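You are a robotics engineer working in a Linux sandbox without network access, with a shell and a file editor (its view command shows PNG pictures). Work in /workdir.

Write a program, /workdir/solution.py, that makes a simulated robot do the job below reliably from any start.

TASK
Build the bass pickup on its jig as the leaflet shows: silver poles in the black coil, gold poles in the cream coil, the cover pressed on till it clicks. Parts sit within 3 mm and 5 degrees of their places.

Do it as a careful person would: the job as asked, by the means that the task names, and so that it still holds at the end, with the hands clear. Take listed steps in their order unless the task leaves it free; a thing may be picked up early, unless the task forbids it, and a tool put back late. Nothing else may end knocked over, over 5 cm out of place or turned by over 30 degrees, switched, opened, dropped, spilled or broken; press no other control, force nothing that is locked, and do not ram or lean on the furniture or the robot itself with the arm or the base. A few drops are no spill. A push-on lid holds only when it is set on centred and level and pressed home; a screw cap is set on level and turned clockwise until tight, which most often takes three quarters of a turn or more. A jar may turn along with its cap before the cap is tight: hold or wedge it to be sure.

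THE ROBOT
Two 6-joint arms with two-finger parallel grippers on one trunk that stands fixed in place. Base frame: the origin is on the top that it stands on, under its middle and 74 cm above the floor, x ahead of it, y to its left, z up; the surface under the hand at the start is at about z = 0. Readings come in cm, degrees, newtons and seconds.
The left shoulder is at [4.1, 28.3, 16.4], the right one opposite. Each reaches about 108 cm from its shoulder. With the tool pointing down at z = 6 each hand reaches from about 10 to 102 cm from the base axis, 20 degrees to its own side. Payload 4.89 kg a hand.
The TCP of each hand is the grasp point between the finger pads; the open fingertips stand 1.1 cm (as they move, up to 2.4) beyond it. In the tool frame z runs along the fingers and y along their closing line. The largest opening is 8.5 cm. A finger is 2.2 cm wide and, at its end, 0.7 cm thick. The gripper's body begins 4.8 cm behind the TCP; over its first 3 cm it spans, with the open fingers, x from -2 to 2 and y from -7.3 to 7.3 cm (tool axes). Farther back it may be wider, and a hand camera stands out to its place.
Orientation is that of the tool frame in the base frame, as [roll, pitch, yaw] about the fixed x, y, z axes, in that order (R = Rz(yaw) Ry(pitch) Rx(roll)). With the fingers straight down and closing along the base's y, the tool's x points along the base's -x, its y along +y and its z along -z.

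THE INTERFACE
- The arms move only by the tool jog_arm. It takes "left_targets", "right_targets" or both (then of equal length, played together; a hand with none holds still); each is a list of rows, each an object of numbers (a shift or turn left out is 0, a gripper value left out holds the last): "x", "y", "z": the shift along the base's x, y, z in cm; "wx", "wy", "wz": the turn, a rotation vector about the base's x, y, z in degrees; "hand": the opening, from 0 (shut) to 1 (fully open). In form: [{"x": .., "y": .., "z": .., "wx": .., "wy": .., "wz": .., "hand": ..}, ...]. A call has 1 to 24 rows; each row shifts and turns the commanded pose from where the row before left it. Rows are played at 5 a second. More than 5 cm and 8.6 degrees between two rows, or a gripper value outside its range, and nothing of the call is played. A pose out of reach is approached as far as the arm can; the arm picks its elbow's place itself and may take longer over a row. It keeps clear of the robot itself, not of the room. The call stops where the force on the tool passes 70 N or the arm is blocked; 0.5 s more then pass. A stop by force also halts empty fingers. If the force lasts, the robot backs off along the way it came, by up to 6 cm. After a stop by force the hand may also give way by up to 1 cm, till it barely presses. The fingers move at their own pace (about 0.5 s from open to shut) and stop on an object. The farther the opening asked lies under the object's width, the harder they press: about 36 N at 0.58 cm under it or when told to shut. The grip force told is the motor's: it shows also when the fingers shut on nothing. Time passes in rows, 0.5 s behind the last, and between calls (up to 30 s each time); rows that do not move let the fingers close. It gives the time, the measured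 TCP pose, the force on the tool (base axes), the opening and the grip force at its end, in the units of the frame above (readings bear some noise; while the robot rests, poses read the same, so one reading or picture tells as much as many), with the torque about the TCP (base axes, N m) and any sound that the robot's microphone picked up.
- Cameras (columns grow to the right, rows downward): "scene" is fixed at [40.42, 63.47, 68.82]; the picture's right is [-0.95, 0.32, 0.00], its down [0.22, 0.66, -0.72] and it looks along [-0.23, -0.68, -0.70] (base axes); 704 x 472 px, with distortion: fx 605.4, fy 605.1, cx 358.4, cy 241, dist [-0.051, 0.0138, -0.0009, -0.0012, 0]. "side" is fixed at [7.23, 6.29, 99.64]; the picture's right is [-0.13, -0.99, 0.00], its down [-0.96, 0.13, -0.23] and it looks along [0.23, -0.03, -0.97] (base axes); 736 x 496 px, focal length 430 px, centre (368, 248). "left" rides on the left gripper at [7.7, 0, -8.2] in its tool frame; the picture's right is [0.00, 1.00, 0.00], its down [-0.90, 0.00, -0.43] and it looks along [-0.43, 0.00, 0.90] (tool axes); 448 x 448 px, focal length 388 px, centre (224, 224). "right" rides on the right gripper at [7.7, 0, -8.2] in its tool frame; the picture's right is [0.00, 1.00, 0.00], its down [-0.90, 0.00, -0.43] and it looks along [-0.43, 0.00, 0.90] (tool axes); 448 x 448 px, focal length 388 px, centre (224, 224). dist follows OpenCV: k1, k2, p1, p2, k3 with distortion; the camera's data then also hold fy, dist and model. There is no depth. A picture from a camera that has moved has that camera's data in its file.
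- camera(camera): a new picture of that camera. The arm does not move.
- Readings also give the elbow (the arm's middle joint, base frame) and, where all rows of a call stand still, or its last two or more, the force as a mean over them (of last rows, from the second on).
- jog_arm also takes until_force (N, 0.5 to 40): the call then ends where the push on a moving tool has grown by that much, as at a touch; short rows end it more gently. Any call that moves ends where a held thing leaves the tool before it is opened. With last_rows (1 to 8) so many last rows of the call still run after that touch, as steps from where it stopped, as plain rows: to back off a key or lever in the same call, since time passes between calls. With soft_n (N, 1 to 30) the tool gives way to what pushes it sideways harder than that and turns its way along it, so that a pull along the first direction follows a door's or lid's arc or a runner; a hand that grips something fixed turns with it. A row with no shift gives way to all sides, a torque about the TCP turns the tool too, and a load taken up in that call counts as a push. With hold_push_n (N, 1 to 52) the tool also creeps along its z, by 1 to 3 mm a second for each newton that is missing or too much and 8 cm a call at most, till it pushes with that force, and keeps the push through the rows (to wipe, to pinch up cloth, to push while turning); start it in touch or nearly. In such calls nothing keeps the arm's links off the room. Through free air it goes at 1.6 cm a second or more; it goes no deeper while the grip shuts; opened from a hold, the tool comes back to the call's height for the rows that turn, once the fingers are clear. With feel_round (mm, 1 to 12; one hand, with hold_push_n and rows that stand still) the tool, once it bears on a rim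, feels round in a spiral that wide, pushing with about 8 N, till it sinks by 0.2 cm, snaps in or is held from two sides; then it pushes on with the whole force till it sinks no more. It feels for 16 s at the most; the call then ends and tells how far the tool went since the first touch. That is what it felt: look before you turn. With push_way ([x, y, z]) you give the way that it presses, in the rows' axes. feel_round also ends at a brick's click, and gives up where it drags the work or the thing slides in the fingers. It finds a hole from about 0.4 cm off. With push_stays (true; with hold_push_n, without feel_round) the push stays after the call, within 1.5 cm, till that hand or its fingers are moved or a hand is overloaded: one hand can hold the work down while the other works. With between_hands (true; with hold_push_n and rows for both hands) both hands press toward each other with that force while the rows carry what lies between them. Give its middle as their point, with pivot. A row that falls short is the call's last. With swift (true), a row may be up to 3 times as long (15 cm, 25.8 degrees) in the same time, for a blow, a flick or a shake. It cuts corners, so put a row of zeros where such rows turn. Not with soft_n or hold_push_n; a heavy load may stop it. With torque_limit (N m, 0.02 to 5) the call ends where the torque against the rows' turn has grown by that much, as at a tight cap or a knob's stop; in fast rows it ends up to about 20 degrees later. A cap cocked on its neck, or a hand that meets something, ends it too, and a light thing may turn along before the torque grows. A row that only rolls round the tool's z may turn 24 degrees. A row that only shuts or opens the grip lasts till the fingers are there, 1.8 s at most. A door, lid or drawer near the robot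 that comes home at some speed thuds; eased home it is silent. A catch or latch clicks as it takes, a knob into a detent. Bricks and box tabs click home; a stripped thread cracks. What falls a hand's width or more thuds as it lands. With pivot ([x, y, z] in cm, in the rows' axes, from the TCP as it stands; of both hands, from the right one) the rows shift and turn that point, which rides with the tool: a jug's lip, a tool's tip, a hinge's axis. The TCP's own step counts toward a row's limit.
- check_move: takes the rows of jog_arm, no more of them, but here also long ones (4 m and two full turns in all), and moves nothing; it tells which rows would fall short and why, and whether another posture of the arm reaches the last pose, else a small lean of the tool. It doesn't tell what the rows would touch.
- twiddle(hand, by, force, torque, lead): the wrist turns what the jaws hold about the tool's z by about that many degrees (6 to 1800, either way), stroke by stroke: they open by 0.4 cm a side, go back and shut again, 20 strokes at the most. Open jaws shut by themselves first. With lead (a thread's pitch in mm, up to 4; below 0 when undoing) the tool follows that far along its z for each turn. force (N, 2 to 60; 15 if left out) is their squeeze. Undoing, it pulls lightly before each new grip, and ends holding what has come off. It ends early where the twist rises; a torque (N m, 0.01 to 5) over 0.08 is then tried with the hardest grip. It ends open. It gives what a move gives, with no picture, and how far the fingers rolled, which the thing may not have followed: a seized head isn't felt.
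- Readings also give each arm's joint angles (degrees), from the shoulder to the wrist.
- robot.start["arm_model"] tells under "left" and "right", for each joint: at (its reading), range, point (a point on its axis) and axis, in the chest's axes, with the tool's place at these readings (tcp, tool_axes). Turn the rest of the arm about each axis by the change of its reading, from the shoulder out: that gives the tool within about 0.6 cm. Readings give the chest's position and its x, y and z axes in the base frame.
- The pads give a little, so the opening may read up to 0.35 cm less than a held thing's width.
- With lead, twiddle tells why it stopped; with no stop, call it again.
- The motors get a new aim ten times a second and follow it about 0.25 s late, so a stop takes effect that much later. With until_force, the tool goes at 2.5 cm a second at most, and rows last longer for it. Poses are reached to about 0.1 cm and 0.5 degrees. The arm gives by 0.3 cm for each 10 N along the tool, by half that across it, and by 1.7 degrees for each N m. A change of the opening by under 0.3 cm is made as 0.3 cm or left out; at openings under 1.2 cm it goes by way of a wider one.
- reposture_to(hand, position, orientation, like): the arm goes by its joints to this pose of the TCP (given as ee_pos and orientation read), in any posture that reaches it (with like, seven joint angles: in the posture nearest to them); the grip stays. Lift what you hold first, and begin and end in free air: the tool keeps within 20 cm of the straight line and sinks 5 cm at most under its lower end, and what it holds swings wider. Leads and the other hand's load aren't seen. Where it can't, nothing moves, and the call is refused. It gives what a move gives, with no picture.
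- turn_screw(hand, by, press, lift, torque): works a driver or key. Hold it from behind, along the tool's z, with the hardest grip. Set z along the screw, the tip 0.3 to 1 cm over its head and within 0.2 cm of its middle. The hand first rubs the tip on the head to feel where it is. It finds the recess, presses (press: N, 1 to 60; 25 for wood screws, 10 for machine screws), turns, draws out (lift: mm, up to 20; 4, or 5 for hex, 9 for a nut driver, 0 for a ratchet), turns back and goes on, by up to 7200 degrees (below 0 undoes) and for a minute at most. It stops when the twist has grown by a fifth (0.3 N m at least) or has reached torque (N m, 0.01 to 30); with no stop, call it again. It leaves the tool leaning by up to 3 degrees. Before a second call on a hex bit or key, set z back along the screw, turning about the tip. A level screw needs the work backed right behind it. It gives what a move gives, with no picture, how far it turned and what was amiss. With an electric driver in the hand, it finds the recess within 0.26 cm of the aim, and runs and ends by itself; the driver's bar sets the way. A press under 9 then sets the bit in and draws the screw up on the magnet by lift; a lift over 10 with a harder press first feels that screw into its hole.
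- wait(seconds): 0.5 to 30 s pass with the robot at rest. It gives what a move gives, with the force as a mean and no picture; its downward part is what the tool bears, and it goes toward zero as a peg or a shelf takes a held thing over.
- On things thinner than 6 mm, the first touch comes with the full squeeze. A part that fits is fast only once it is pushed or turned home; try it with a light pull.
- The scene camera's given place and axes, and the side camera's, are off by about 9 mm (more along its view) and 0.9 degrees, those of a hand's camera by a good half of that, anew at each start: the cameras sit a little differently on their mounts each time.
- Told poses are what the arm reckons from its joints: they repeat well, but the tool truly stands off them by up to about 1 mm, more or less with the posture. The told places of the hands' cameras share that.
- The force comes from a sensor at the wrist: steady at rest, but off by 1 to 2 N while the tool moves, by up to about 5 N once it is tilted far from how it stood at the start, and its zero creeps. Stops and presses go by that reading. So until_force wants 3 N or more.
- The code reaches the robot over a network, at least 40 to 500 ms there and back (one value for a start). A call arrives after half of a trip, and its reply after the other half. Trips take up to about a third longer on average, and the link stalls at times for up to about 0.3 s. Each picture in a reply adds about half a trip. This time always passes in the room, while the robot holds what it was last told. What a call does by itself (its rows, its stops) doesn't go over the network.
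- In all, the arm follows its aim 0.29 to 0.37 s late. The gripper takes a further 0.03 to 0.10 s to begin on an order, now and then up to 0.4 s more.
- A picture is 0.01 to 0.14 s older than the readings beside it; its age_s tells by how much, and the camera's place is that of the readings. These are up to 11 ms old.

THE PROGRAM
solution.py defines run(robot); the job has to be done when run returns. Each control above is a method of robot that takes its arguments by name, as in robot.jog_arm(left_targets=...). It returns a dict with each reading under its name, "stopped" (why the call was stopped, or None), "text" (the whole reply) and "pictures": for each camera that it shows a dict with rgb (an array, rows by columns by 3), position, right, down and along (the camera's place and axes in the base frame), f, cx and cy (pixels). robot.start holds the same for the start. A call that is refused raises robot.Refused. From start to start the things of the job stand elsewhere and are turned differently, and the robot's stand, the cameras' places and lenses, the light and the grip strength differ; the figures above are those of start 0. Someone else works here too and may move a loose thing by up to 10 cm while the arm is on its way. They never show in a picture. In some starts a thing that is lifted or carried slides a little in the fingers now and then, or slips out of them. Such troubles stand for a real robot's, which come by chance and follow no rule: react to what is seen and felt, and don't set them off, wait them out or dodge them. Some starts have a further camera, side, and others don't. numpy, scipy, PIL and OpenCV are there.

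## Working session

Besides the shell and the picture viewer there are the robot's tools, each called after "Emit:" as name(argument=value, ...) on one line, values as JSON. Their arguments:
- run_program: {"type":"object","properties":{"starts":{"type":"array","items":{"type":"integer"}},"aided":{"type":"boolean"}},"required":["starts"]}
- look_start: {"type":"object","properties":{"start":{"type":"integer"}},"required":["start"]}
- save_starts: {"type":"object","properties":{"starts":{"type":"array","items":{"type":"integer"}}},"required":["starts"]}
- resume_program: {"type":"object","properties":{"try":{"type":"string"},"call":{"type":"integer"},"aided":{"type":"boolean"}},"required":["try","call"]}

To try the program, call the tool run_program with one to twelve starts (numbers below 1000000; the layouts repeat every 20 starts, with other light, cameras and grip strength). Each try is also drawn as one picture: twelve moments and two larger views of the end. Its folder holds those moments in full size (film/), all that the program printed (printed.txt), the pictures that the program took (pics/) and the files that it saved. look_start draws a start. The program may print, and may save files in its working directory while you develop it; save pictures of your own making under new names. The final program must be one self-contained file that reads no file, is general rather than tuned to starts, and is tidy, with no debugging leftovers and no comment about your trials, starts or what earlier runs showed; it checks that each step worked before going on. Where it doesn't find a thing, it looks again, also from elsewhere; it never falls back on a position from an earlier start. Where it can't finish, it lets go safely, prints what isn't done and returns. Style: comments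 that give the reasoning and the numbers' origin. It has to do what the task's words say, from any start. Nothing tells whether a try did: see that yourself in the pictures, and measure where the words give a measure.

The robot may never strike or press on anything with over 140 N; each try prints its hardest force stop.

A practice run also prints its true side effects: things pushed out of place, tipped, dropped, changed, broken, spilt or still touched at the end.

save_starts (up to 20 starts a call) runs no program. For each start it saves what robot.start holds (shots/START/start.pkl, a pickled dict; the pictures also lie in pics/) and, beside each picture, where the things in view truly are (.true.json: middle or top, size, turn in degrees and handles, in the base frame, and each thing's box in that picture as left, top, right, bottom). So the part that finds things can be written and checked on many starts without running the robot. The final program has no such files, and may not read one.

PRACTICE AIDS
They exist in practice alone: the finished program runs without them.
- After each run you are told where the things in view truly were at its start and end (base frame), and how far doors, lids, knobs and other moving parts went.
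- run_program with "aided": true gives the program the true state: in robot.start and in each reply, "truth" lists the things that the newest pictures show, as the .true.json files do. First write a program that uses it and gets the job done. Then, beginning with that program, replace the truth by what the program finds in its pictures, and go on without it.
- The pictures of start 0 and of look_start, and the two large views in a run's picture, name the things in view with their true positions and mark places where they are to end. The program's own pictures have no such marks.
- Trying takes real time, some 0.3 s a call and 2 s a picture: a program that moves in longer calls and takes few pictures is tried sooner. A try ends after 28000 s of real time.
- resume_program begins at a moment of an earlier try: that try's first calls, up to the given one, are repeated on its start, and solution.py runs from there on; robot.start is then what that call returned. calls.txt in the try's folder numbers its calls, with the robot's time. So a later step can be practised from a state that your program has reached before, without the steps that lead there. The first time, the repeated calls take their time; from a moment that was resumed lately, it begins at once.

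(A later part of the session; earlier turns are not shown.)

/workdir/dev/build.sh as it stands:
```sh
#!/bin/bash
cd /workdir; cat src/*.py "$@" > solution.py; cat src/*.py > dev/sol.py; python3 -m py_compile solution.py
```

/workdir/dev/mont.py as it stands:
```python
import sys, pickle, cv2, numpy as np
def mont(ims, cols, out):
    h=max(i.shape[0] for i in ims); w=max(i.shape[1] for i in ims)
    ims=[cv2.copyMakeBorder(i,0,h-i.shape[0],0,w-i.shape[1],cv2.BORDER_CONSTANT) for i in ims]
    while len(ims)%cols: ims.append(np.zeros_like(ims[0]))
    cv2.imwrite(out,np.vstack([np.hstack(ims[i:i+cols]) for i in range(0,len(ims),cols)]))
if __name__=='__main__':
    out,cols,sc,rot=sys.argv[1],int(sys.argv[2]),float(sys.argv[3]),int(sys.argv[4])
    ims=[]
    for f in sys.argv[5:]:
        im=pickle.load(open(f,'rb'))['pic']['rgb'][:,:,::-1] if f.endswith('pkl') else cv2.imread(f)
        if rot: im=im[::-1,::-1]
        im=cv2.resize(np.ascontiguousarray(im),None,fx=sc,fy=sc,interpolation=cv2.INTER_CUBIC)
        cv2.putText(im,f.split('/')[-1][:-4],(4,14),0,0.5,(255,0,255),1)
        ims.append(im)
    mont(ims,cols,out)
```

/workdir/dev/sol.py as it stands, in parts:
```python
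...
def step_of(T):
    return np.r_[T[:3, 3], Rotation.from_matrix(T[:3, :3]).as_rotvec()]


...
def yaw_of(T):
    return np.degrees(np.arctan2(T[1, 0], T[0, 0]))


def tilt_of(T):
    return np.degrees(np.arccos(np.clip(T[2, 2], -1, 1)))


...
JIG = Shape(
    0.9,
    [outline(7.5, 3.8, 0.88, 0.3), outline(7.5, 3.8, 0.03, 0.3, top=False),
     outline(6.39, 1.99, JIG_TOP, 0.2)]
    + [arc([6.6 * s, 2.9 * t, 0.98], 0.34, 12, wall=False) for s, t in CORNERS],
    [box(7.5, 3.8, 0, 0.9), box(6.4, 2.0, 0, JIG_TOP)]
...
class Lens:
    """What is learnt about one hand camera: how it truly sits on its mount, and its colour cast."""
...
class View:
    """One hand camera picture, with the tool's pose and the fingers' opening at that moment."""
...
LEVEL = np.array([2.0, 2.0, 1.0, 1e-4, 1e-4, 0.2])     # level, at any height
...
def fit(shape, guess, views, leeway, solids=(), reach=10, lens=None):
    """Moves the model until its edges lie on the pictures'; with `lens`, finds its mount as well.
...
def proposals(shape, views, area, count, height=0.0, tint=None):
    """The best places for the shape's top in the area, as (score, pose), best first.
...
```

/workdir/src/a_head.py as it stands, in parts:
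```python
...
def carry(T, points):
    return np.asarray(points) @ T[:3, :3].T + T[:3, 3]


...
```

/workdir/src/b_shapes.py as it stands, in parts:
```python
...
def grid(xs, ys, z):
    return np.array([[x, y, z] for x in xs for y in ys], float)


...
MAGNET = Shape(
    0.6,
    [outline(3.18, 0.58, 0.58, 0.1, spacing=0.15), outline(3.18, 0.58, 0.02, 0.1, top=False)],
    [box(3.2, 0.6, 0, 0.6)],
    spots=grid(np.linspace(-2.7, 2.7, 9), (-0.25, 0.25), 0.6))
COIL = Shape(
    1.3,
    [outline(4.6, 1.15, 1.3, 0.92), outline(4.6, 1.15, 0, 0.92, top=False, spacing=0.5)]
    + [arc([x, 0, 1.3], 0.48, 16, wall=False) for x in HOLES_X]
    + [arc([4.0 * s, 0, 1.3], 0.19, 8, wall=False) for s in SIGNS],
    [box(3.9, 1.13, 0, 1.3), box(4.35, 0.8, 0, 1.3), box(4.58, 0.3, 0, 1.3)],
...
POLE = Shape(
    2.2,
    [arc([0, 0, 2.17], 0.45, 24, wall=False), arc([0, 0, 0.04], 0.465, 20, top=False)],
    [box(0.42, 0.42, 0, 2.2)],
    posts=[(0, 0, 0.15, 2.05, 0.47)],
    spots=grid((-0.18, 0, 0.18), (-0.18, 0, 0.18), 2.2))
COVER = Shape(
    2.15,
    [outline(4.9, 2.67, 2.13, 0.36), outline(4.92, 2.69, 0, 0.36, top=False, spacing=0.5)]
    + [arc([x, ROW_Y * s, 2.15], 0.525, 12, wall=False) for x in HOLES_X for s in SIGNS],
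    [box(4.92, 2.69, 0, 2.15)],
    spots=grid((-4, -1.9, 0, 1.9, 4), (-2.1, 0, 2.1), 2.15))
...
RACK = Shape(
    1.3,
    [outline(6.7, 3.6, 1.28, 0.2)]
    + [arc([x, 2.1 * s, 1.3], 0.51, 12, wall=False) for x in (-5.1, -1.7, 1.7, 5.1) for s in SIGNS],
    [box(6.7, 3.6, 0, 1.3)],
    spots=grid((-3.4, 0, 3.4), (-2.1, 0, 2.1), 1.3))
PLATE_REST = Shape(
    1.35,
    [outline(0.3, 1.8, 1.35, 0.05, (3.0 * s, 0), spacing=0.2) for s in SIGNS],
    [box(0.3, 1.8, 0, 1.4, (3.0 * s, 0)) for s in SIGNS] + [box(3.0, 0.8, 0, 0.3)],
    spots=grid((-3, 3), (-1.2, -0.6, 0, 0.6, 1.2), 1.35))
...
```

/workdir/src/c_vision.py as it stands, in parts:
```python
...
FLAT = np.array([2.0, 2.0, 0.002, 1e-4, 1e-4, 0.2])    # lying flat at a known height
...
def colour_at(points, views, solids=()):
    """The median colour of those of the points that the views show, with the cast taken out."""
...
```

View /workdir/view/a.png

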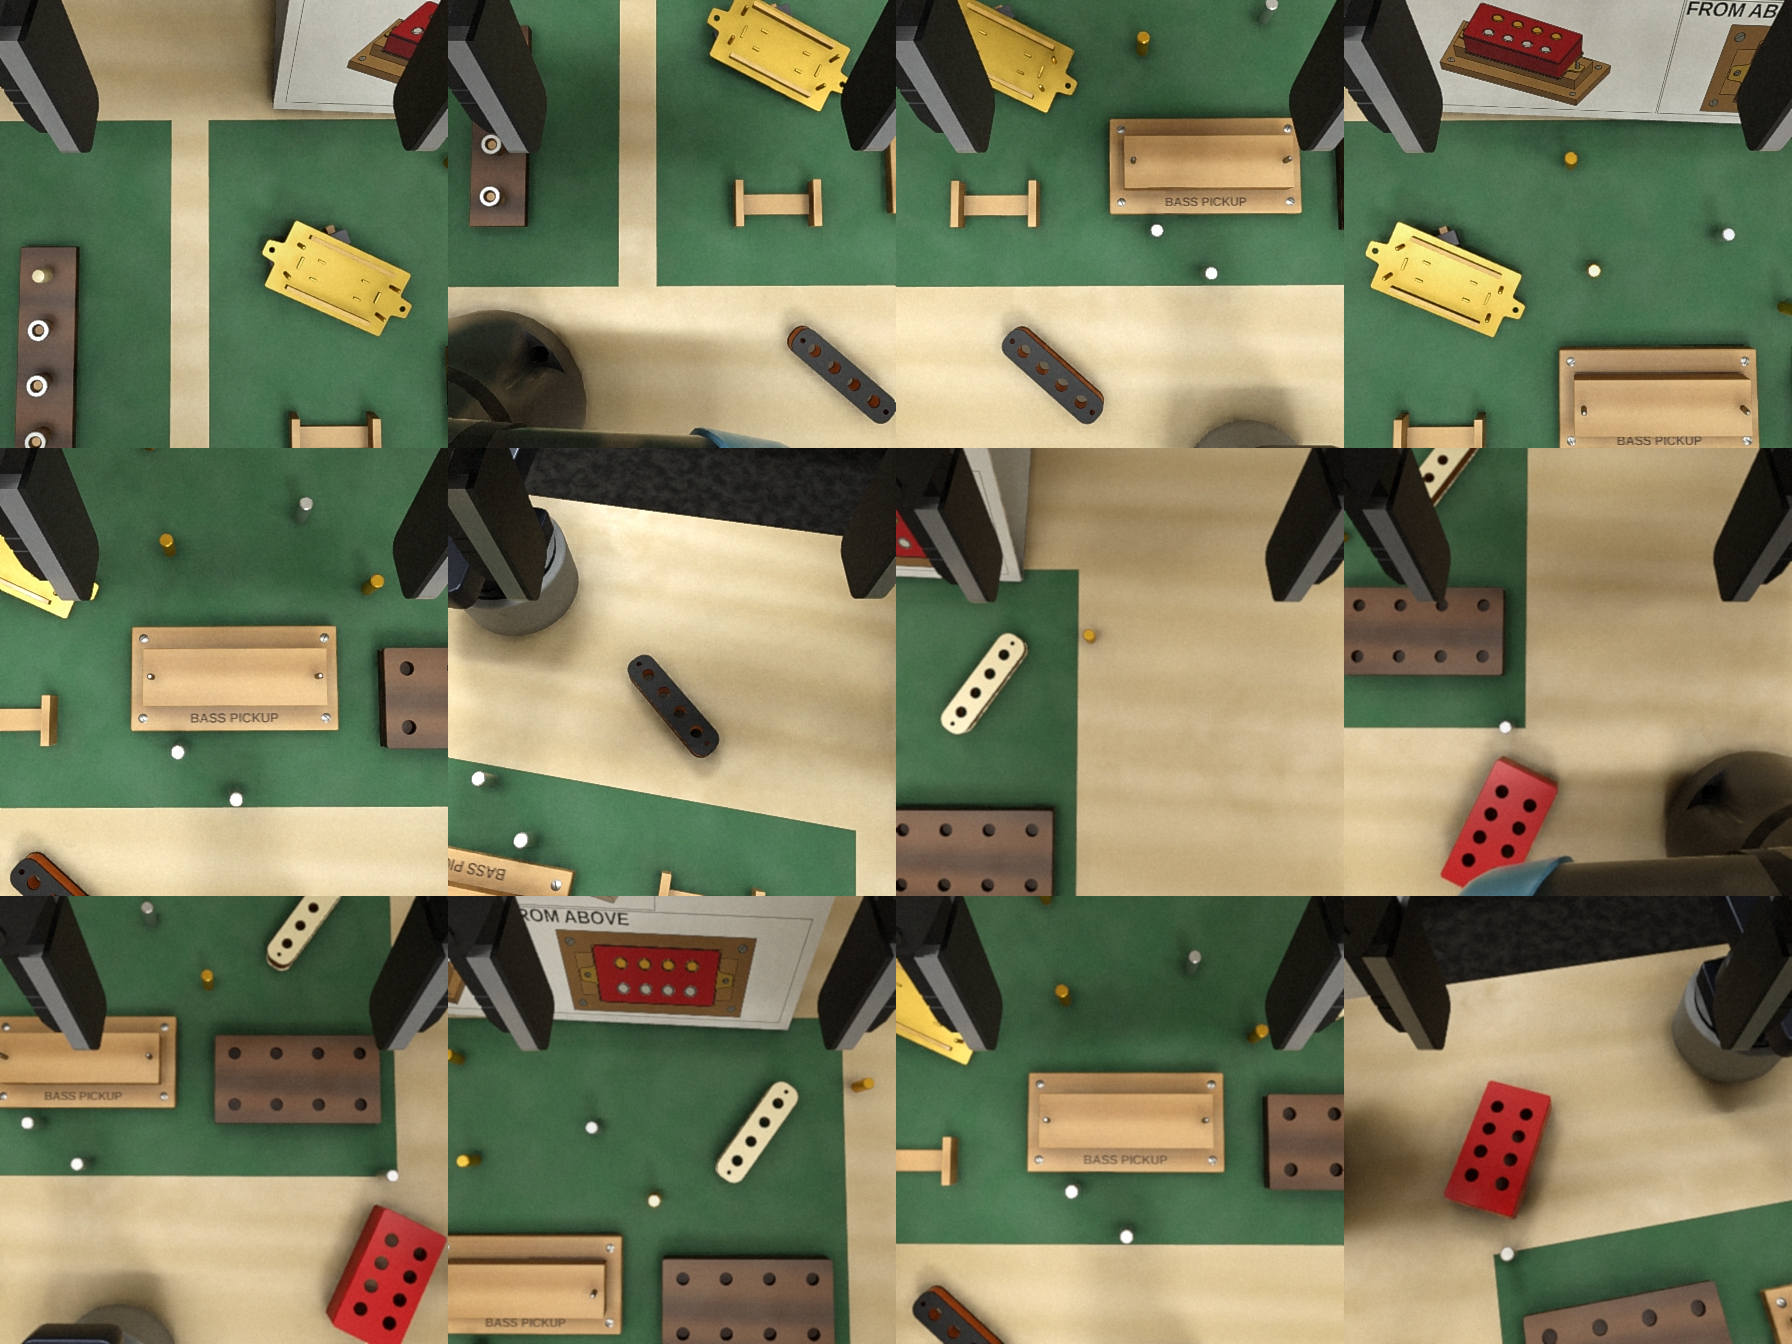

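View /workdir/start0/pics/000_scene.png

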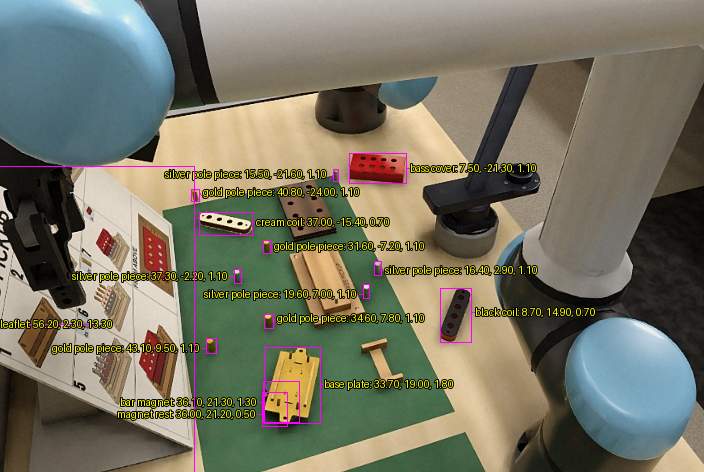

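```bash
cd /workdir; bash dev/build.sh; cat > dev/harness.py <<'E'
import pickle, sys, time, json, glob, numpy as np, cv2
sys.path.insert(0,'/workdir/dev')
from sol import *
import sol
from mont import mont
np.set_printoptions(precision=2, suppress=True, linewidth=200)
STARTS=[0,1,2,3,4,7,9,12,13,14,16,18]
def load(s, run='006', use=None):
    L=pickle.load(open(f'/workdir/runs/{run}_start{s}/log.pkl','rb'))
    lens={'left':Lens(),'right':Lens()}
    truth={}
    for l in L:
        l['view']=View(l['pic'],lens[l['side']],l['tool'],l['gap'])
        for t in l['truth'] or []:
            truth[(t['name'],round(t['centre'][0]),round(t['centre'][1]))]=t
    jigs={}
    for side in lens:
        v=[l['view'] for l in L if l['side']==side and l['tag']=='first']
        c=[l['view'] for l in L if l['side']==side and l['tag']=='calib']
        if use: c=[c[i] for i in use]
        jig,q=max([fit(JIG,T,v,LEVEL) for _,T in proposals(JIG,v,(10,40,-12,18),3)],key=lambda c:c[1])
        jig[2,3]=0
        jig,q=fit(JIG,jig,v+c,np.array([2,2,.05,.003,.003,.2]),reach=24,lens=lens[side])
        jig,q=fit(JIG,jig,v+c,np.array([2,2,.05,.003,.003,.2]),reach=6,lens=lens[side])
        jigs[side]=(jig,q)
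    return L,lens,jigs,list(truth.values())
if __name__=='__main__':
    for s in STARTS:
        for use in (None,[0,2,3]):
            t=time.time()
            L,lens,jigs,truth=load(s,use=use)
            for side in lens:
                j,q=jigs[side]; m=step_of(lens[side].mount)
                print(s,side[0],j[:3,3],round(yaw_of(j),2),round(tilt_of(j),2),'q%.2f'%q,m[:3],np.degrees(m[3:]),end=' | ')
            print('%.1f'%(time.time()-t))
E
python3 dev/harness.py
```

```text
0 l [24.84  2.89 -0.02] 90.15 0.29 q0.98 [0.57 0.17 0.66] [-0.26  0.31  0.06] | 0 r [24.9   2.9  -0.07] 90.12 0.12 q0.98 [ 0.34 -0.01 -0.64] [-0.17  0.43 -0.17] | 0.8
0 l [24.84  2.85  0.08] 89.79 0.2 q0.93 [0.62 0.21 0.52] [-0.22  0.16  0.4 ] | 0 r [24.89  2.9  -0.05] 90.12 0.09 q0.98 [ 0.34  0.03 -0.65] [-0.09  0.43 -0.18] | 0.6
1 l [29.8  -2.   -0.01] 89.9 0.26 q0.98 [ 0.41  0.02 -0.32] [ 0.4  -0.34 -0.51] | 1 r [29.74 -2.03  0.  ] 90.1 0.1 q0.98 [0.16 0.36 1.39] [-0.05 -0.86  0.07] | 0.8
1 l [29.8  -2.01  0.05] 89.78 0.19 q0.99 [ 0.41  0.12 -0.38] [ 0.55 -0.36 -0.37] | 1 r [29.73 -2.16  0.19] 89.35 0.12 q0.69 [ 0.32 -0.6   0.67] [-1.64 -1.39  0.82] | 0.6
2 l [24.79  2.98 -0.  ] 89.81 0.23 q0.97 [ 0.6   0.49 -0.57] [0.27 0.1  0.16] | 2 r [24.73  3.01  0.01] 89.75 0.17 q0.98 [ 0.17 -0.32 -0.22] [ 0.14 -0.25  0.1 ] | 0.8
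2 l [24.79  2.97  0.02] 89.77 0.11 q0.98 [ 0.62  0.53 -0.59] [0.36 0.04 0.2 ] | 2 r [24.73  3.01  0.02] 89.81 0.12 q0.98 [ 0.17 -0.29 -0.23] [ 0.21 -0.23  0.03] | 0.6
3 l [29.8  -1.97 -0.08] 90.16 0.09 q0.97 [ 0.27 -0.11  0.17] [-0.51  0.13  0.27] | 3 r [29.82 -1.94 -0.04] 90.13 0.16 q0.97 [-0.06 -0.53  0.59] [0.06 0.26 0.09] | 0.8
3 l [29.8  -1.98 -0.04] 90.12 0.05 q0.96 [ 0.28 -0.03  0.12] [-0.36  0.09  0.31] | 3 r [29.82 -1.93  0.01] 90.11 0.02 q0.97 [-0.06 -0.44  0.54] [0.23 0.28 0.09] | 0.6
4 l [29.8  -1.99 -0.04] 90.23 0.07 q0.99 [-0.02  0.13 -0.99] [-0.37 -0.09 -0.22] | 4 r [29.85 -1.92 -0.03] 89.95 0.12 q0.99 [-0.06  0.01  0.23] [ 0.34  0.01 -0.4 ] | 0.8
4 l [29.8  -1.99 -0.03] 90.18 0.0 q0.98 [-0.02  0.15 -1.  ] [-0.33 -0.09 -0.18] | 4 r [29.85 -1.92 -0.02] 90.03 0.09 q0.99 [-0.04  0.03  0.23] [ 0.39 -0.04 -0.49] | 0.6
7 l [19.78  7.99  0.01] 90.01 0.1 q0.98 [-0.36  0.23  0.99] [ 0.31 -0.18  0.26] | 7 r [19.74  8.08 -0.08] 89.96 0.08 q0.98 [-0.22 -0.24 -1.25] [ 0.23  0.14 -0.31] | 0.8
7 l [19.76  8.17  0.16] 86.9 0.23 q0.66 [-0.01 -1.02  0.35] [-1.7  -1.19  3.54] | 7 r [19.73  8.2  -0.02] 90.86 0.19 q0.92 [-0.45  0.1  -1.24] [ 0.76  0.8  -1.08] | 0.6
9 l [29.78 -1.95 -0.06] 89.94 0.08 q0.96 [-0.47  0.15 -0.51] [-0.16 -0.12 -0.54] | 9 r [29.72 -1.9  -0.01] 90.03 0.17 q0.96 [-0.07 -0.27  1.46] [ 0.36 -0.12 -0.31] | 0.8
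9 l [29.78 -1.96 -0.01] 89.86 0.09 q0.97 [-0.46  0.24 -0.56] [-0.01 -0.14 -0.46] | 9 r [29.73 -1.9   0.  ] 90.01 0.15 q0.96 [-0.07 -0.25  1.45] [ 0.4  -0.11 -0.3 ] | 0.7
12 l [24.79  8.09 -0.05] 89.97 0.1 q0.98 [-0.09  0.41  0.99] [-0.29  0.25 -0.1 ] | 12 r [24.84  8.09  0.  ] 89.71 0.06 q0.96 [-0.07  0.55  0.25] [ 0.2  -0.32 -0.02] | 0.8
12 l [24.8   8.33  0.19] 89.64 0.18 q0.75 [-0.16 -0.2   0.45] [-1.5   0.42  0.35] | 12 r [24.84  8.08  0.01] 89.71 0.03 q0.96 [-0.06  0.57  0.24] [ 0.25 -0.31 -0.02] | 0.7
13 l [29.81  3.01 -0.01] 90.13 0.11 q0.98 [ 0.01  0.12 -0.19] [-0.07 -0.31 -0.4 ] | 13 r [29.73  3.04 -0.01] 90.17 0.13 q0.98 [0.47 0.14 0.53] [ 0.29 -0.25  0.11] | 0.8
13 l [29.81  3.    0.01] 90.11 0.08 q0.99 [ 0.02  0.16 -0.2 ] [-0.01 -0.34 -0.39] | 13 r [29.73  3.05  0.01] 90.24 0.05 q0.99 [0.48 0.19 0.51] [ 0.39 -0.27  0.03] | 0.7
14 l [29.8  -2.01  0.08] 90.14 0.13 q0.98 [-0.07  0.16 -0.15] [ 0.41 -0.18 -0.09] | 14 r [29.82 -2.04  0.08] 90.17 0.09 q0.97 [-0.65 -0.18  0.69] [-0.84  0.31  0.  ] | 0.8
14 l [29.8  -2.02  0.09] 90.06 0.01 q0.98 [-0.06  0.15 -0.15] [ 0.38 -0.19  0.01] | 14 r [29.82 -2.04  0.04] 90.25 0.11 q0.98 [-0.64 -0.23  0.73] [-0.91  0.29 -0.09] | 0.6
16 l [29.85  8.02  0.02] 90.1 0.09 q0.95 [0.31 0.25 0.75] [0.54 0.63 0.06] | 16 r [29.84  8.07  0.09] 89.86 0.26 q0.93 [ 0.29 -0.28  0.16] [ 0.01 -0.23  0.24] | 0.8
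16 l [29.85  8.02  0.02] 90.04 0.08 q0.96 [0.29 0.28 0.74] [0.61 0.68 0.15] | 16 r [29.84  8.07  0.07] 89.9 0.16 q0.92 [ 0.31 -0.32  0.17] [-0.08 -0.31  0.16] | 0.6
18 l [19.78  2.99 -0.03] 89.92 0.11 q0.98 [ 0.09 -0.18  0.88] [-0.02 -0.33  0.22] | 18 r [19.78  2.91  0.01] 90.65 0.08 q0.98 [-0.02 -0.15  0.13] [ 0.2   0.1  -0.44] | 0.8
18 l [19.79  3.11  0.21] 90.16 0.22 q0.84 [-0.09 -0.65  0.42] [-1.09  0.2   0.15] | 18 r [19.78  2.92  0.04] 90.78 0.15 q0.97 [-0.07 -0.08  0.09] [ 0.31  0.23 -0.56] | 0.6
```

```bash
cd /workdir; cat > dev/t1.py <<'E'
from harness import *
AREA=(-8,54,-40,40)
starts=[int(a) for a in sys.argv[1:]] or STARTS
for s in starts:
    L,lens,jigs,truth=load(s)
    views=[l['view'] for l in L if l['tag'] in('survey','first')]
    print('---',s)
    for name,shape,n,h in [('cover',COVER,2,0),('coil',COIL,4,0),('magnet',MAGNET,5,1.0),('rack',RACK,2,0),('rest',PLATE_REST,3,0),('pole',POLE,22,0)]:
        t=time.time()
        P=proposals(shape,views,AREA,n,h)
        out=[]
        for sc,T in P:
            T,q=fit(shape,T,views,FLAT,reach=4)
            c=colour_at(carry(T,shape.spots),views)
            near=min(truth,key=lambda t:np.hypot(*(np.array(t['centre'][:2])-T[:2,3])))
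            d=np.hypot(*(np.array(near['centre'][:2])-T[:2,3]))
            out.append('%.2f/%.2f %s'%(sc,q,(near['name'][:8]+' %.2f'%d if d<1 else '(%.0f,%.0f)'%tuple(T[:2,3])))+(' %s'%c.round(0).astype(int) if name in('coil','magnet','cover') else ''))
        print(name,'%.1fs'%(time.time()-t),' | '.join(out))
E
cd dev; python3 t1.py 0 1 2 4
```

```text
--- 0
cover 1.3s 0.94/0.84 bass cov 0.21 [183  44  44] | 0.71/0.57 (49,-7) [117  26  25]
coil 1.3s 0.93/0.80 cream co 0.14 [229 211 169] | 0.73/0.88 black co 0.16 [63 62 60] | 0.59/0.38 (49,-7) [123  23  22] | 0.57/0.56 (36,-14) [218 201 157]
magnet 1.3s 0.78/0.71 (53,-9) [95 66 35] | 0.69/0.70 (53,-11) [94 65 34] | 0.64/0.82 (49,12) [104  80  43] | 0.64/0.73 (51,13) [87 29 28] | 0.62/0.73 (51,24) [65 55 39]
rack 1.3s 0.92/0.96 pole rac 0.15 | 0.61/0.63 (23,-11)
rest 1.3s 0.76/0.98 plate re 0.11 | 0.60/0.53 (24,-1) | 0.58/0.50 (50,-8)
pole 1.5s 0.60/0.66 (6,-19) | 0.60/0.78 silver p 0.19 | 0.60/0.91 gold pol 0.10 | 0.59/0.63 (10,-24) | 0.59/0.59 (7,-20) | 0.59/0.63 (8,-23) | 0.59/0.58 (9,-21) | 0.59/0.61 (6,-22) | 0.59/0.67 (11,-22) | 0.59/0.44 (49,-7) | 0.58/0.68 silver p 0.14 | 0.57/0.49 (48,-10) | 0.57/0.85 gold pol 0.07 | 0.57/0.50 (49,-5) | 0.57/0.58 (48,-8) | 0.56/0.87 gold pol 0.07 | 0.56/0.78 silver p 0.10 | 0.55/0.59 (50,-8) | 0.54/0.75 silver p 0.23 | 0.53/0.55 (50,-6) | 0.53/0.64 (50,-10) | 0.52/0.49 (50,-4)
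--- 1
cover 1.3s 1.03/0.80 bass cov 0.01 [218  65  64] | 0.64/0.62 (15,-8) [217  86  81]
coil 1.3s 0.86/0.96 cream co 0.06 [229 208 160] | 0.62/0.94 black co 0.08 [34 31 28] | 0.55/0.60 (45,-9) [227 206 155] | 0.54/0.59 (42,-11) [225 205 157]
magnet 1.3s 0.75/0.78 (-3,-1) [23 22 22] | 0.72/0.83 (52,-8) [130  98  65] | 0.72/0.68 (51,-11) [202 194 178] | 0.72/0.60 (51,-12) [197 189 173] | 0.71/0.79 (52,-10) [125  89  49]
rack 1.2s 0.96/0.99 pole rac 0.09 | 0.64/0.65 (28,-16)
rest 1.3s 0.66/0.88 plate re 0.02 | 0.65/0.45 (29,-6) | 0.62/0.40 (11,-6)
pole 1.5s 0.61/0.65 cream co 0.79 | 0.61/0.67 (46,-8) | 0.60/0.55 (43,-10) | 0.59/0.60 knurled  0.28 | 0.58/0.83 gold pol 0.06 | 0.58/0.84 knurled  0.03 | 0.58/0.93 switch t 0.08 | 0.58/0.96 gold pol 0.06 | 0.57/0.87 knurled  0.04 | 0.57/0.73 silver p 0.05 | 0.57/0.85 gold pol 0.11 | 0.57/0.75 silver p 0.04 | 0.56/0.50 (13,-9) | 0.56/0.47 (11,-5) | 0.56/0.44 (12,-8) | 0.56/0.46 (15,-7) | 0.56/0.49 (15,-10) | 0.55/0.44 (10,-7) | 0.55/0.79 silver p 0.05 | 0.55/0.48 (13,-6) | 0.55/0.45 (16,-8) | 0.55/0.70 silver p 0.11
--- 2
cover 1.2s 1.06/0.85 bass cov 0.08 [149  20  17] | 0.67/0.63 (38,11) [144  24  21]
coil 1.3s 0.82/0.92 cream co 0.08 [203 184 139] | 0.65/0.96 black co 0.03 [30 28 24] | 0.52/0.63 (13,5) [201 182 138] | 0.49/0.38 (51,-4) [103  17  15]
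magnet 1.3s 0.69/0.76 (49,-4) [80 55 30] | 0.69/0.63 (47,8) [139 115  79] | 0.69/0.86 bar magn 0.04 [80 77 73] | 0.69/0.84 (49,-6) [77 51 27] | 0.68/0.69 (47,9) [133 111  74]
rack 1.3s 0.85/0.89 pole rac 0.05 | 0.58/0.57 (23,-11)
rest 1.3s 0.78/0.97 plate re 0.02 | 0.66/0.48 (18,4) | 0.61/0.44 (24,0)
pole 1.4s 0.61/0.53 (37,12) | 0.60/0.53 (37,11) | 0.60/0.47 (40,12) | 0.60/0.42 (39,6) | 0.60/0.43 (39,8) | 0.59/0.57 (37,9) | 0.59/0.62 (51,-5) | 0.59/0.51 (39,10) | 0.59/0.51 (37,7) | 0.59/0.86 gold pol 0.05 | 0.58/0.71 silver p 0.09 | 0.58/0.79 gold pol 0.07 | 0.58/0.79 silver p 0.09 | 0.58/0.60 (51,-7) | 0.57/0.75 silver p 0.08 | 0.56/0.75 gold pol 0.03 | 0.56/0.69 silver p 0.05 | 0.54/0.55 (53,-7) | 0.52/0.78 gold pol 0.06 | 0.50/0.40 (53,-5) | 0.44/0.36 (53,-3) | 0.44/0.46 (51,-3)
--- 4
cover 1.2s 1.05/0.96 bass cov 0.14 [200  45  50] | 0.65/0.62 (41,-11) [197  45  47]
coil 1.3s 0.73/0.92 black co 0.06 [37 37 39] | 0.58/0.70 cream co 0.12 [231 218 185] | 0.48/0.62 (16,6) [224 214 186] | 0.44/0.58 (37,12) [43 60 49]
magnet 1.3s 0.76/0.81 (52,-12) [103  81  51] | 0.76/0.87 (52,-11) [109  83  54] | 0.74/0.79 (52,-15) [166 164 159] | 0.72/0.61 (52,-13) [171 171 165] | 0.72/0.67 (51,-9) [129 134 127]
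rack 1.3s 0.94/0.99 pole rac 0.11 | 0.63/0.64 (28,-16)
rest 1.2s 0.63/0.49 (29,-6) | 0.61/0.59 (30,-6) | 0.59/0.60 (29,-1)
pole 1.4s 0.61/0.55 (40,-14) | 0.61/0.58 (42,-14) | 0.61/0.29 (40,-10) | 0.60/0.50 (39,-15) | 0.60/0.59 (42,-12) | 0.60/0.56 (42,-16) | 0.60/0.84 silver p 0.10 | 0.60/0.50 (40,-12) | 0.60/0.55 (43,-10) | 0.60/0.92 gold pol 0.10 | 0.58/0.87 switch t 0.06 | 0.57/0.58 knurled  0.22 | 0.55/0.59 knurled  0.23 | 0.53/0.82 knurled  0.06 | 0.53/0.89 gold pol 0.13 | 0.51/0.82 silver p 0.10 | 0.48/0.88 gold pol 0.09 | 0.47/0.85 silver p 0.09 | 0.47/0.88 gold pol 0.09 | 0.46/0.86 silver p 0.10 | 0.42/0.38 (52,-6) | 0.38/0.39 (53,-18)
```

```bash
cd /workdir; python3 - <<'E'
import pickle,sys,cv2,numpy as np
sys.path.insert(0,'dev')
from mont import mont
ims=[]
for s in [1,2,3,4,7,9,12,13,14,16,18]:
    L=pickle.load(open(f'runs/006_start{s}/log.pkl','rb'))
    for i in (3,14):
        im=cv2.resize(np.ascontiguousarray(L[i]['pic']['rgb'][::-1,::-1,::-1]),(320,320),interpolation=cv2.INTER_AREA)
        cv2.putText(im,f'{s}',(4,14),0,0.5,(255,0,255),1)
        ims.append(im)
mont(ims,6,'view/a.png')
E
```

```text
(no output)
```

View /workdir/view/a.png

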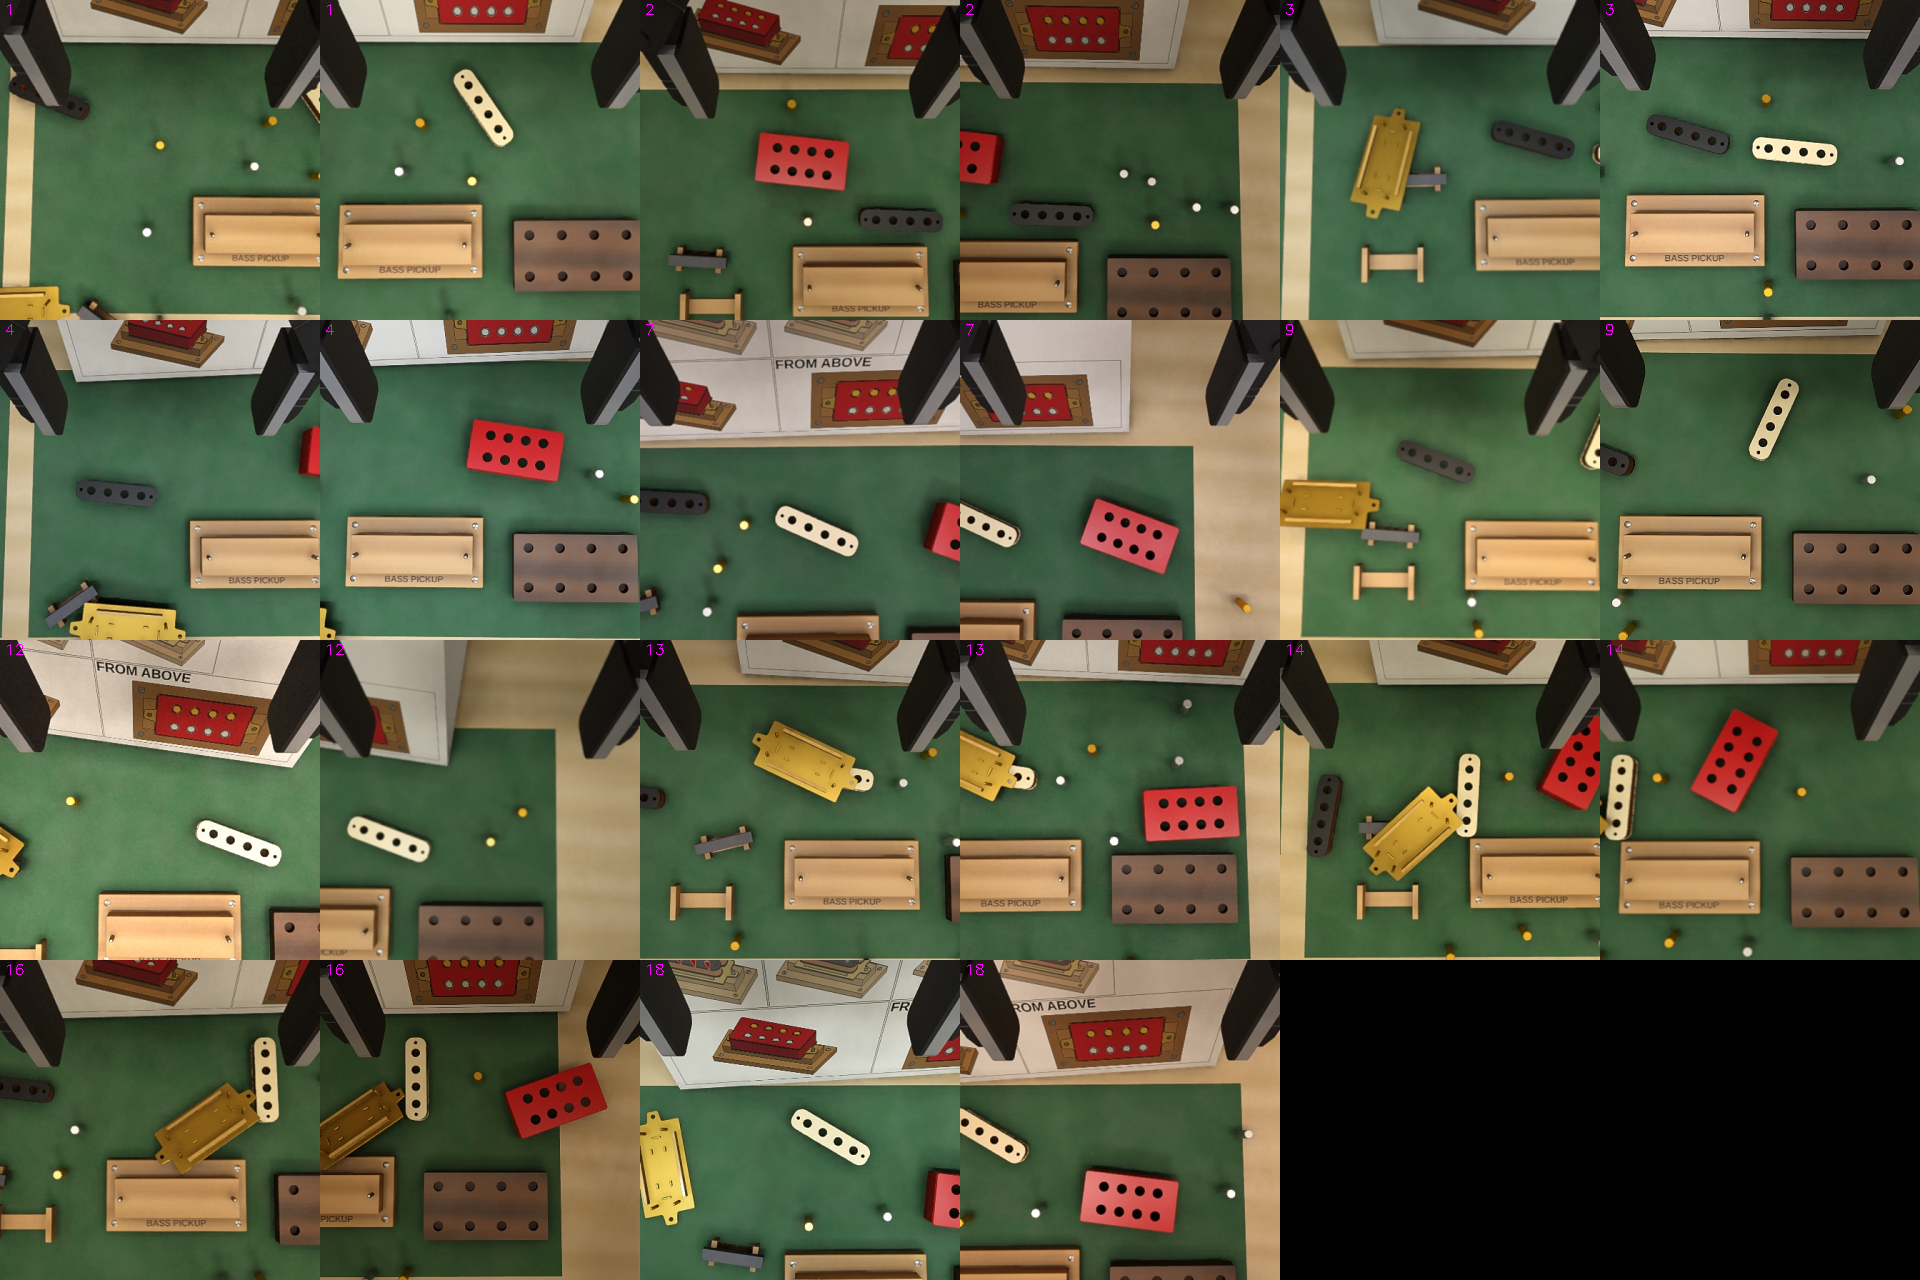

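```bash
cd /workdir/dev; cat > t2.py <<'E'
from harness import *
for s in STARTS:
    L,lens,jigs,truth=load(s)
    for side in lens:
        views=[l['view'] for l in L if l['side']==side]
        jig=jigs[side][0]
        c=np.array([colour_at(carry(jig,JIG.spots),[v]) for v in views])
        m=np.array([colour_at(carry(jig,grid((-6,-3,0,3,6),(-5.5,5.5),0)),[v],[(jig,JIG.boxes)]) for v in views])
        v=views[3]
        fx=jig[0,3]
        paper=colour_at(grid((fx+23.5,fx+24.5),np.arange(-6,14,1.),1.),[views[3]])
        ref=np.nanmedian(c[5:10],0); mat=np.nanmedian(m[5:10],0)
        f=lambda c:np.log([c[0]/c[1],c[2]/c[1]])
        print(s,side[0],'jig',ref.round(),'G',c[:,1].round()[2:10],'mat',mat.round(),'paper',paper.round(),'p-j',f(paper)-f(ref),'p-m',f(paper)-f(mat),'j',f(ref))
E
python3 t2.py 2>/dev/null
```

```text
0 l jig [188. 153. 104.] G [153. 173. 187. 132. 172. 155. 153. 131.] mat [60. 94. 63.] paper [183. 182. 170.] p-j [-0.21  0.31] p-m [0.46 0.33] j [ 0.21 -0.38]
0 r jig [156. 118.  78.] G [162. 167. 171. 117. 138. 143. 103. 118.] mat [49. 75. 50.] paper [119.  32.  31.] p-j [1.04 0.37] p-m [1.73 0.36] j [ 0.28 -0.42]
1 l jig [169. 124.  74.] G [123. 174. 123. 115. 148. 124. 136. 116.] mat [51. 76. 48.] paper [171. 163. 145.] p-j [-0.26  0.4 ] p-m [0.44 0.33] j [ 0.31 -0.52]
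1 r jig [179. 136.  82.] G [142. 176. 138. 128. 154. 136. 141. 123.] mat [57. 86. 56.] paper [216. 211. 195.] p-j [-0.25  0.43] p-m [0.44 0.35] j [ 0.27 -0.51]
2 l jig [143. 106.  60.] G [122. 141. 137.  96. 125. 106. 120.  91.] mat [39. 58. 36.] paper [126. 114.  93.] p-j [-0.2   0.36] p-m [0.49 0.28] j [ 0.3  -0.56]
2 r jig [131.  95.  53.] G [107. 125. 119.  79. 105.  95.  74.  95.] mat [32. 49. 30.] paper [105.  89.  64.] p-j [-0.15  0.27] p-m [0.58 0.18] j [ 0.32 -0.59]
3 l jig [165. 126.  79.] G [132. 164. 127. 126. 137. 115. 139. 101.] mat [48. 76. 52.] paper [145. 142. 131.] p-j [-0.25  0.38] p-m [0.47 0.3 ] j [ 0.27 -0.46]
3 r jig [187. 143.  96.] G [134. 185. 126. 109. 163. 150. 115. 143.] mat [59. 90. 63.] paper [209. 200. 189.] p-j [-0.23  0.34] p-m [0.46 0.31] j [ 0.27 -0.4 ]
4 l jig [157. 123.  86.] G [130. 175. 142. 117. 148. 135. 123. 110.] mat [48. 78. 56.] paper [128.  91.  52.] p-j [ 0.1  -0.19] p-m [ 0.81 -0.22] j [ 0.24 -0.36]
4 r jig [175. 141. 103.] G [151. 186. 154. 125. 152. 152. 136. 141.] mat [58. 91. 68.] paper [217. 218. 215.] p-j [-0.23  0.29] p-m [0.45 0.28] j [ 0.22 -0.31]
7 l jig [158. 118.  78.] G [145.  nan 136. 112. 123. 118. 125. 109.] mat [47. 71. 50.] paper [191. 182. 174.] p-j [-0.24  0.36] p-m [0.47 0.31] j [ 0.29 -0.41]
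7 r jig [157. 116.  77.] G [152. 133. 143.  98. 143. 129.  98. 116.] mat [46. 71. 50.] paper [169. 160. 154.] p-j [-0.25  0.37] p-m [0.49 0.31] j [ 0.3  -0.41]
9 l jig [194. 146.  82.] G [138. 187. 129. 117. 159. 146. 146.  96.] mat [54. 77. 46.] paper [159. 147. 126.] p-j [-0.21  0.42] p-m [0.44 0.35] j [ 0.29 -0.58]
9 r jig [162. 122.  76.] G [137. 168. 123.  92. 157. 147. 115. 122.] mat [56. 82. 53.] paper [179. 171. 154.] p-j [-0.24  0.37] p-m [0.43 0.33] j [ 0.28 -0.48]
12 l jig [186. 134.  83.] G [150. 203. 185. 126. 143. 134. 148. 110.] mat [63. 89. 60.] paper [129.  51.  28.] p-j [ 0.6  -0.12] p-m [ 1.29 -0.21] j [ 0.33 -0.48]
12 r jig [136. 101.  61.] G [164. 153. 158.  71. 138. 132.  89. 101.] mat [47. 71. 46.] paper [154. 147. 132.] p-j [-0.25  0.39] p-m [0.46 0.32] j [ 0.3 -0.5]
13 l jig [158. 116.  70.] G [117. 162. 122. 107. 130. 115. 127. 116.] mat [53. 78. 50.] paper [155. 147. 131.] p-j [-0.25  0.39] p-m [0.45 0.33] j [ 0.31 -0.51]
13 r jig [161. 119.  75.] G [142. 161. 132.  99. 141. 144. 101. 119.] mat [52. 78. 51.] paper [196. 187. 171.] p-j [-0.25  0.36] p-m [0.44 0.33] j [ 0.3  -0.46]
14 l jig [164. 121.  68.] G [124. 158. 114. 111. 122. 125. 121. 108.] mat [44. 64. 37.] paper [165. 154. 127.] p-j [-0.23  0.4 ] p-m [0.46 0.37] j [ 0.3  -0.58]
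14 r jig [166. 123.  72.] G [128. 153. 128. 100. 153. 136. 114. 123.] mat [53. 78. 48.] paper [186. 175. 152.] p-j [-0.24  0.39] p-m [0.45 0.36] j [ 0.3  -0.53]
16 l jig [154. 111.  63.] G [ 99. 147. 124.  99. 121. 112. 111. 107.] mat [53. 71. 40.] paper [112.  72.  33.] p-j [ 0.11 -0.23] p-m [ 0.74 -0.21] j [ 0.33 -0.56]
16 r jig [135.  92.  46.] G [ nan 107.  98.  68. 104.  92.  65.  95.] mat [40. 54. 29.] paper [104.  55.  26.] p-j [ 0.25 -0.07] p-m [ 0.94 -0.14] j [ 0.39 -0.7 ]
18 l jig [163. 132.  84.] G [172.  nan 176. 109. 148. 132. 134. 112.] mat [48. 75. 51.] paper [203. 202. 189.] p-j [-0.21  0.38] p-m [0.45 0.31] j [ 0.21 -0.45]
18 r jig [165. 117.  72.] G [152.  nan 148.  92. 131. 121.  93. 117.] mat [49. 68. 43.] paper [204. 183. 162.] p-j [-0.24  0.36] p-m [0.43 0.35] j [ 0.35 -0.48]
```

```bash
cd /workdir; python3 - <<'E'
import pickle,sys,cv2,numpy as np
sys.path.insert(0,'dev')
from mont import mont
ims=[]
for s in [12,18]:
    L=pickle.load(open(f'runs/006_start{s}/log.pkl','rb'))
    for i in (2,10,13,21):
        im=np.ascontiguousarray(L[i]['pic']['rgb'][::-1,::-1,::-1])
        cv2.putText(im,f'{s} {i}',(4,14),0,0.5,(255,0,255),1)
        ims.append(im)
for s in (3,7):
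    ims.append(cv2.imread(f'shots/{s}/pics/000_scene.png')[:448,150:598])
    ims.append(cv2.imread(f'shots/{s}/pics/000_side.png')[:448,150:598])
mont(ims,4,'view/a.png')
E
```

```text
(no output)
```

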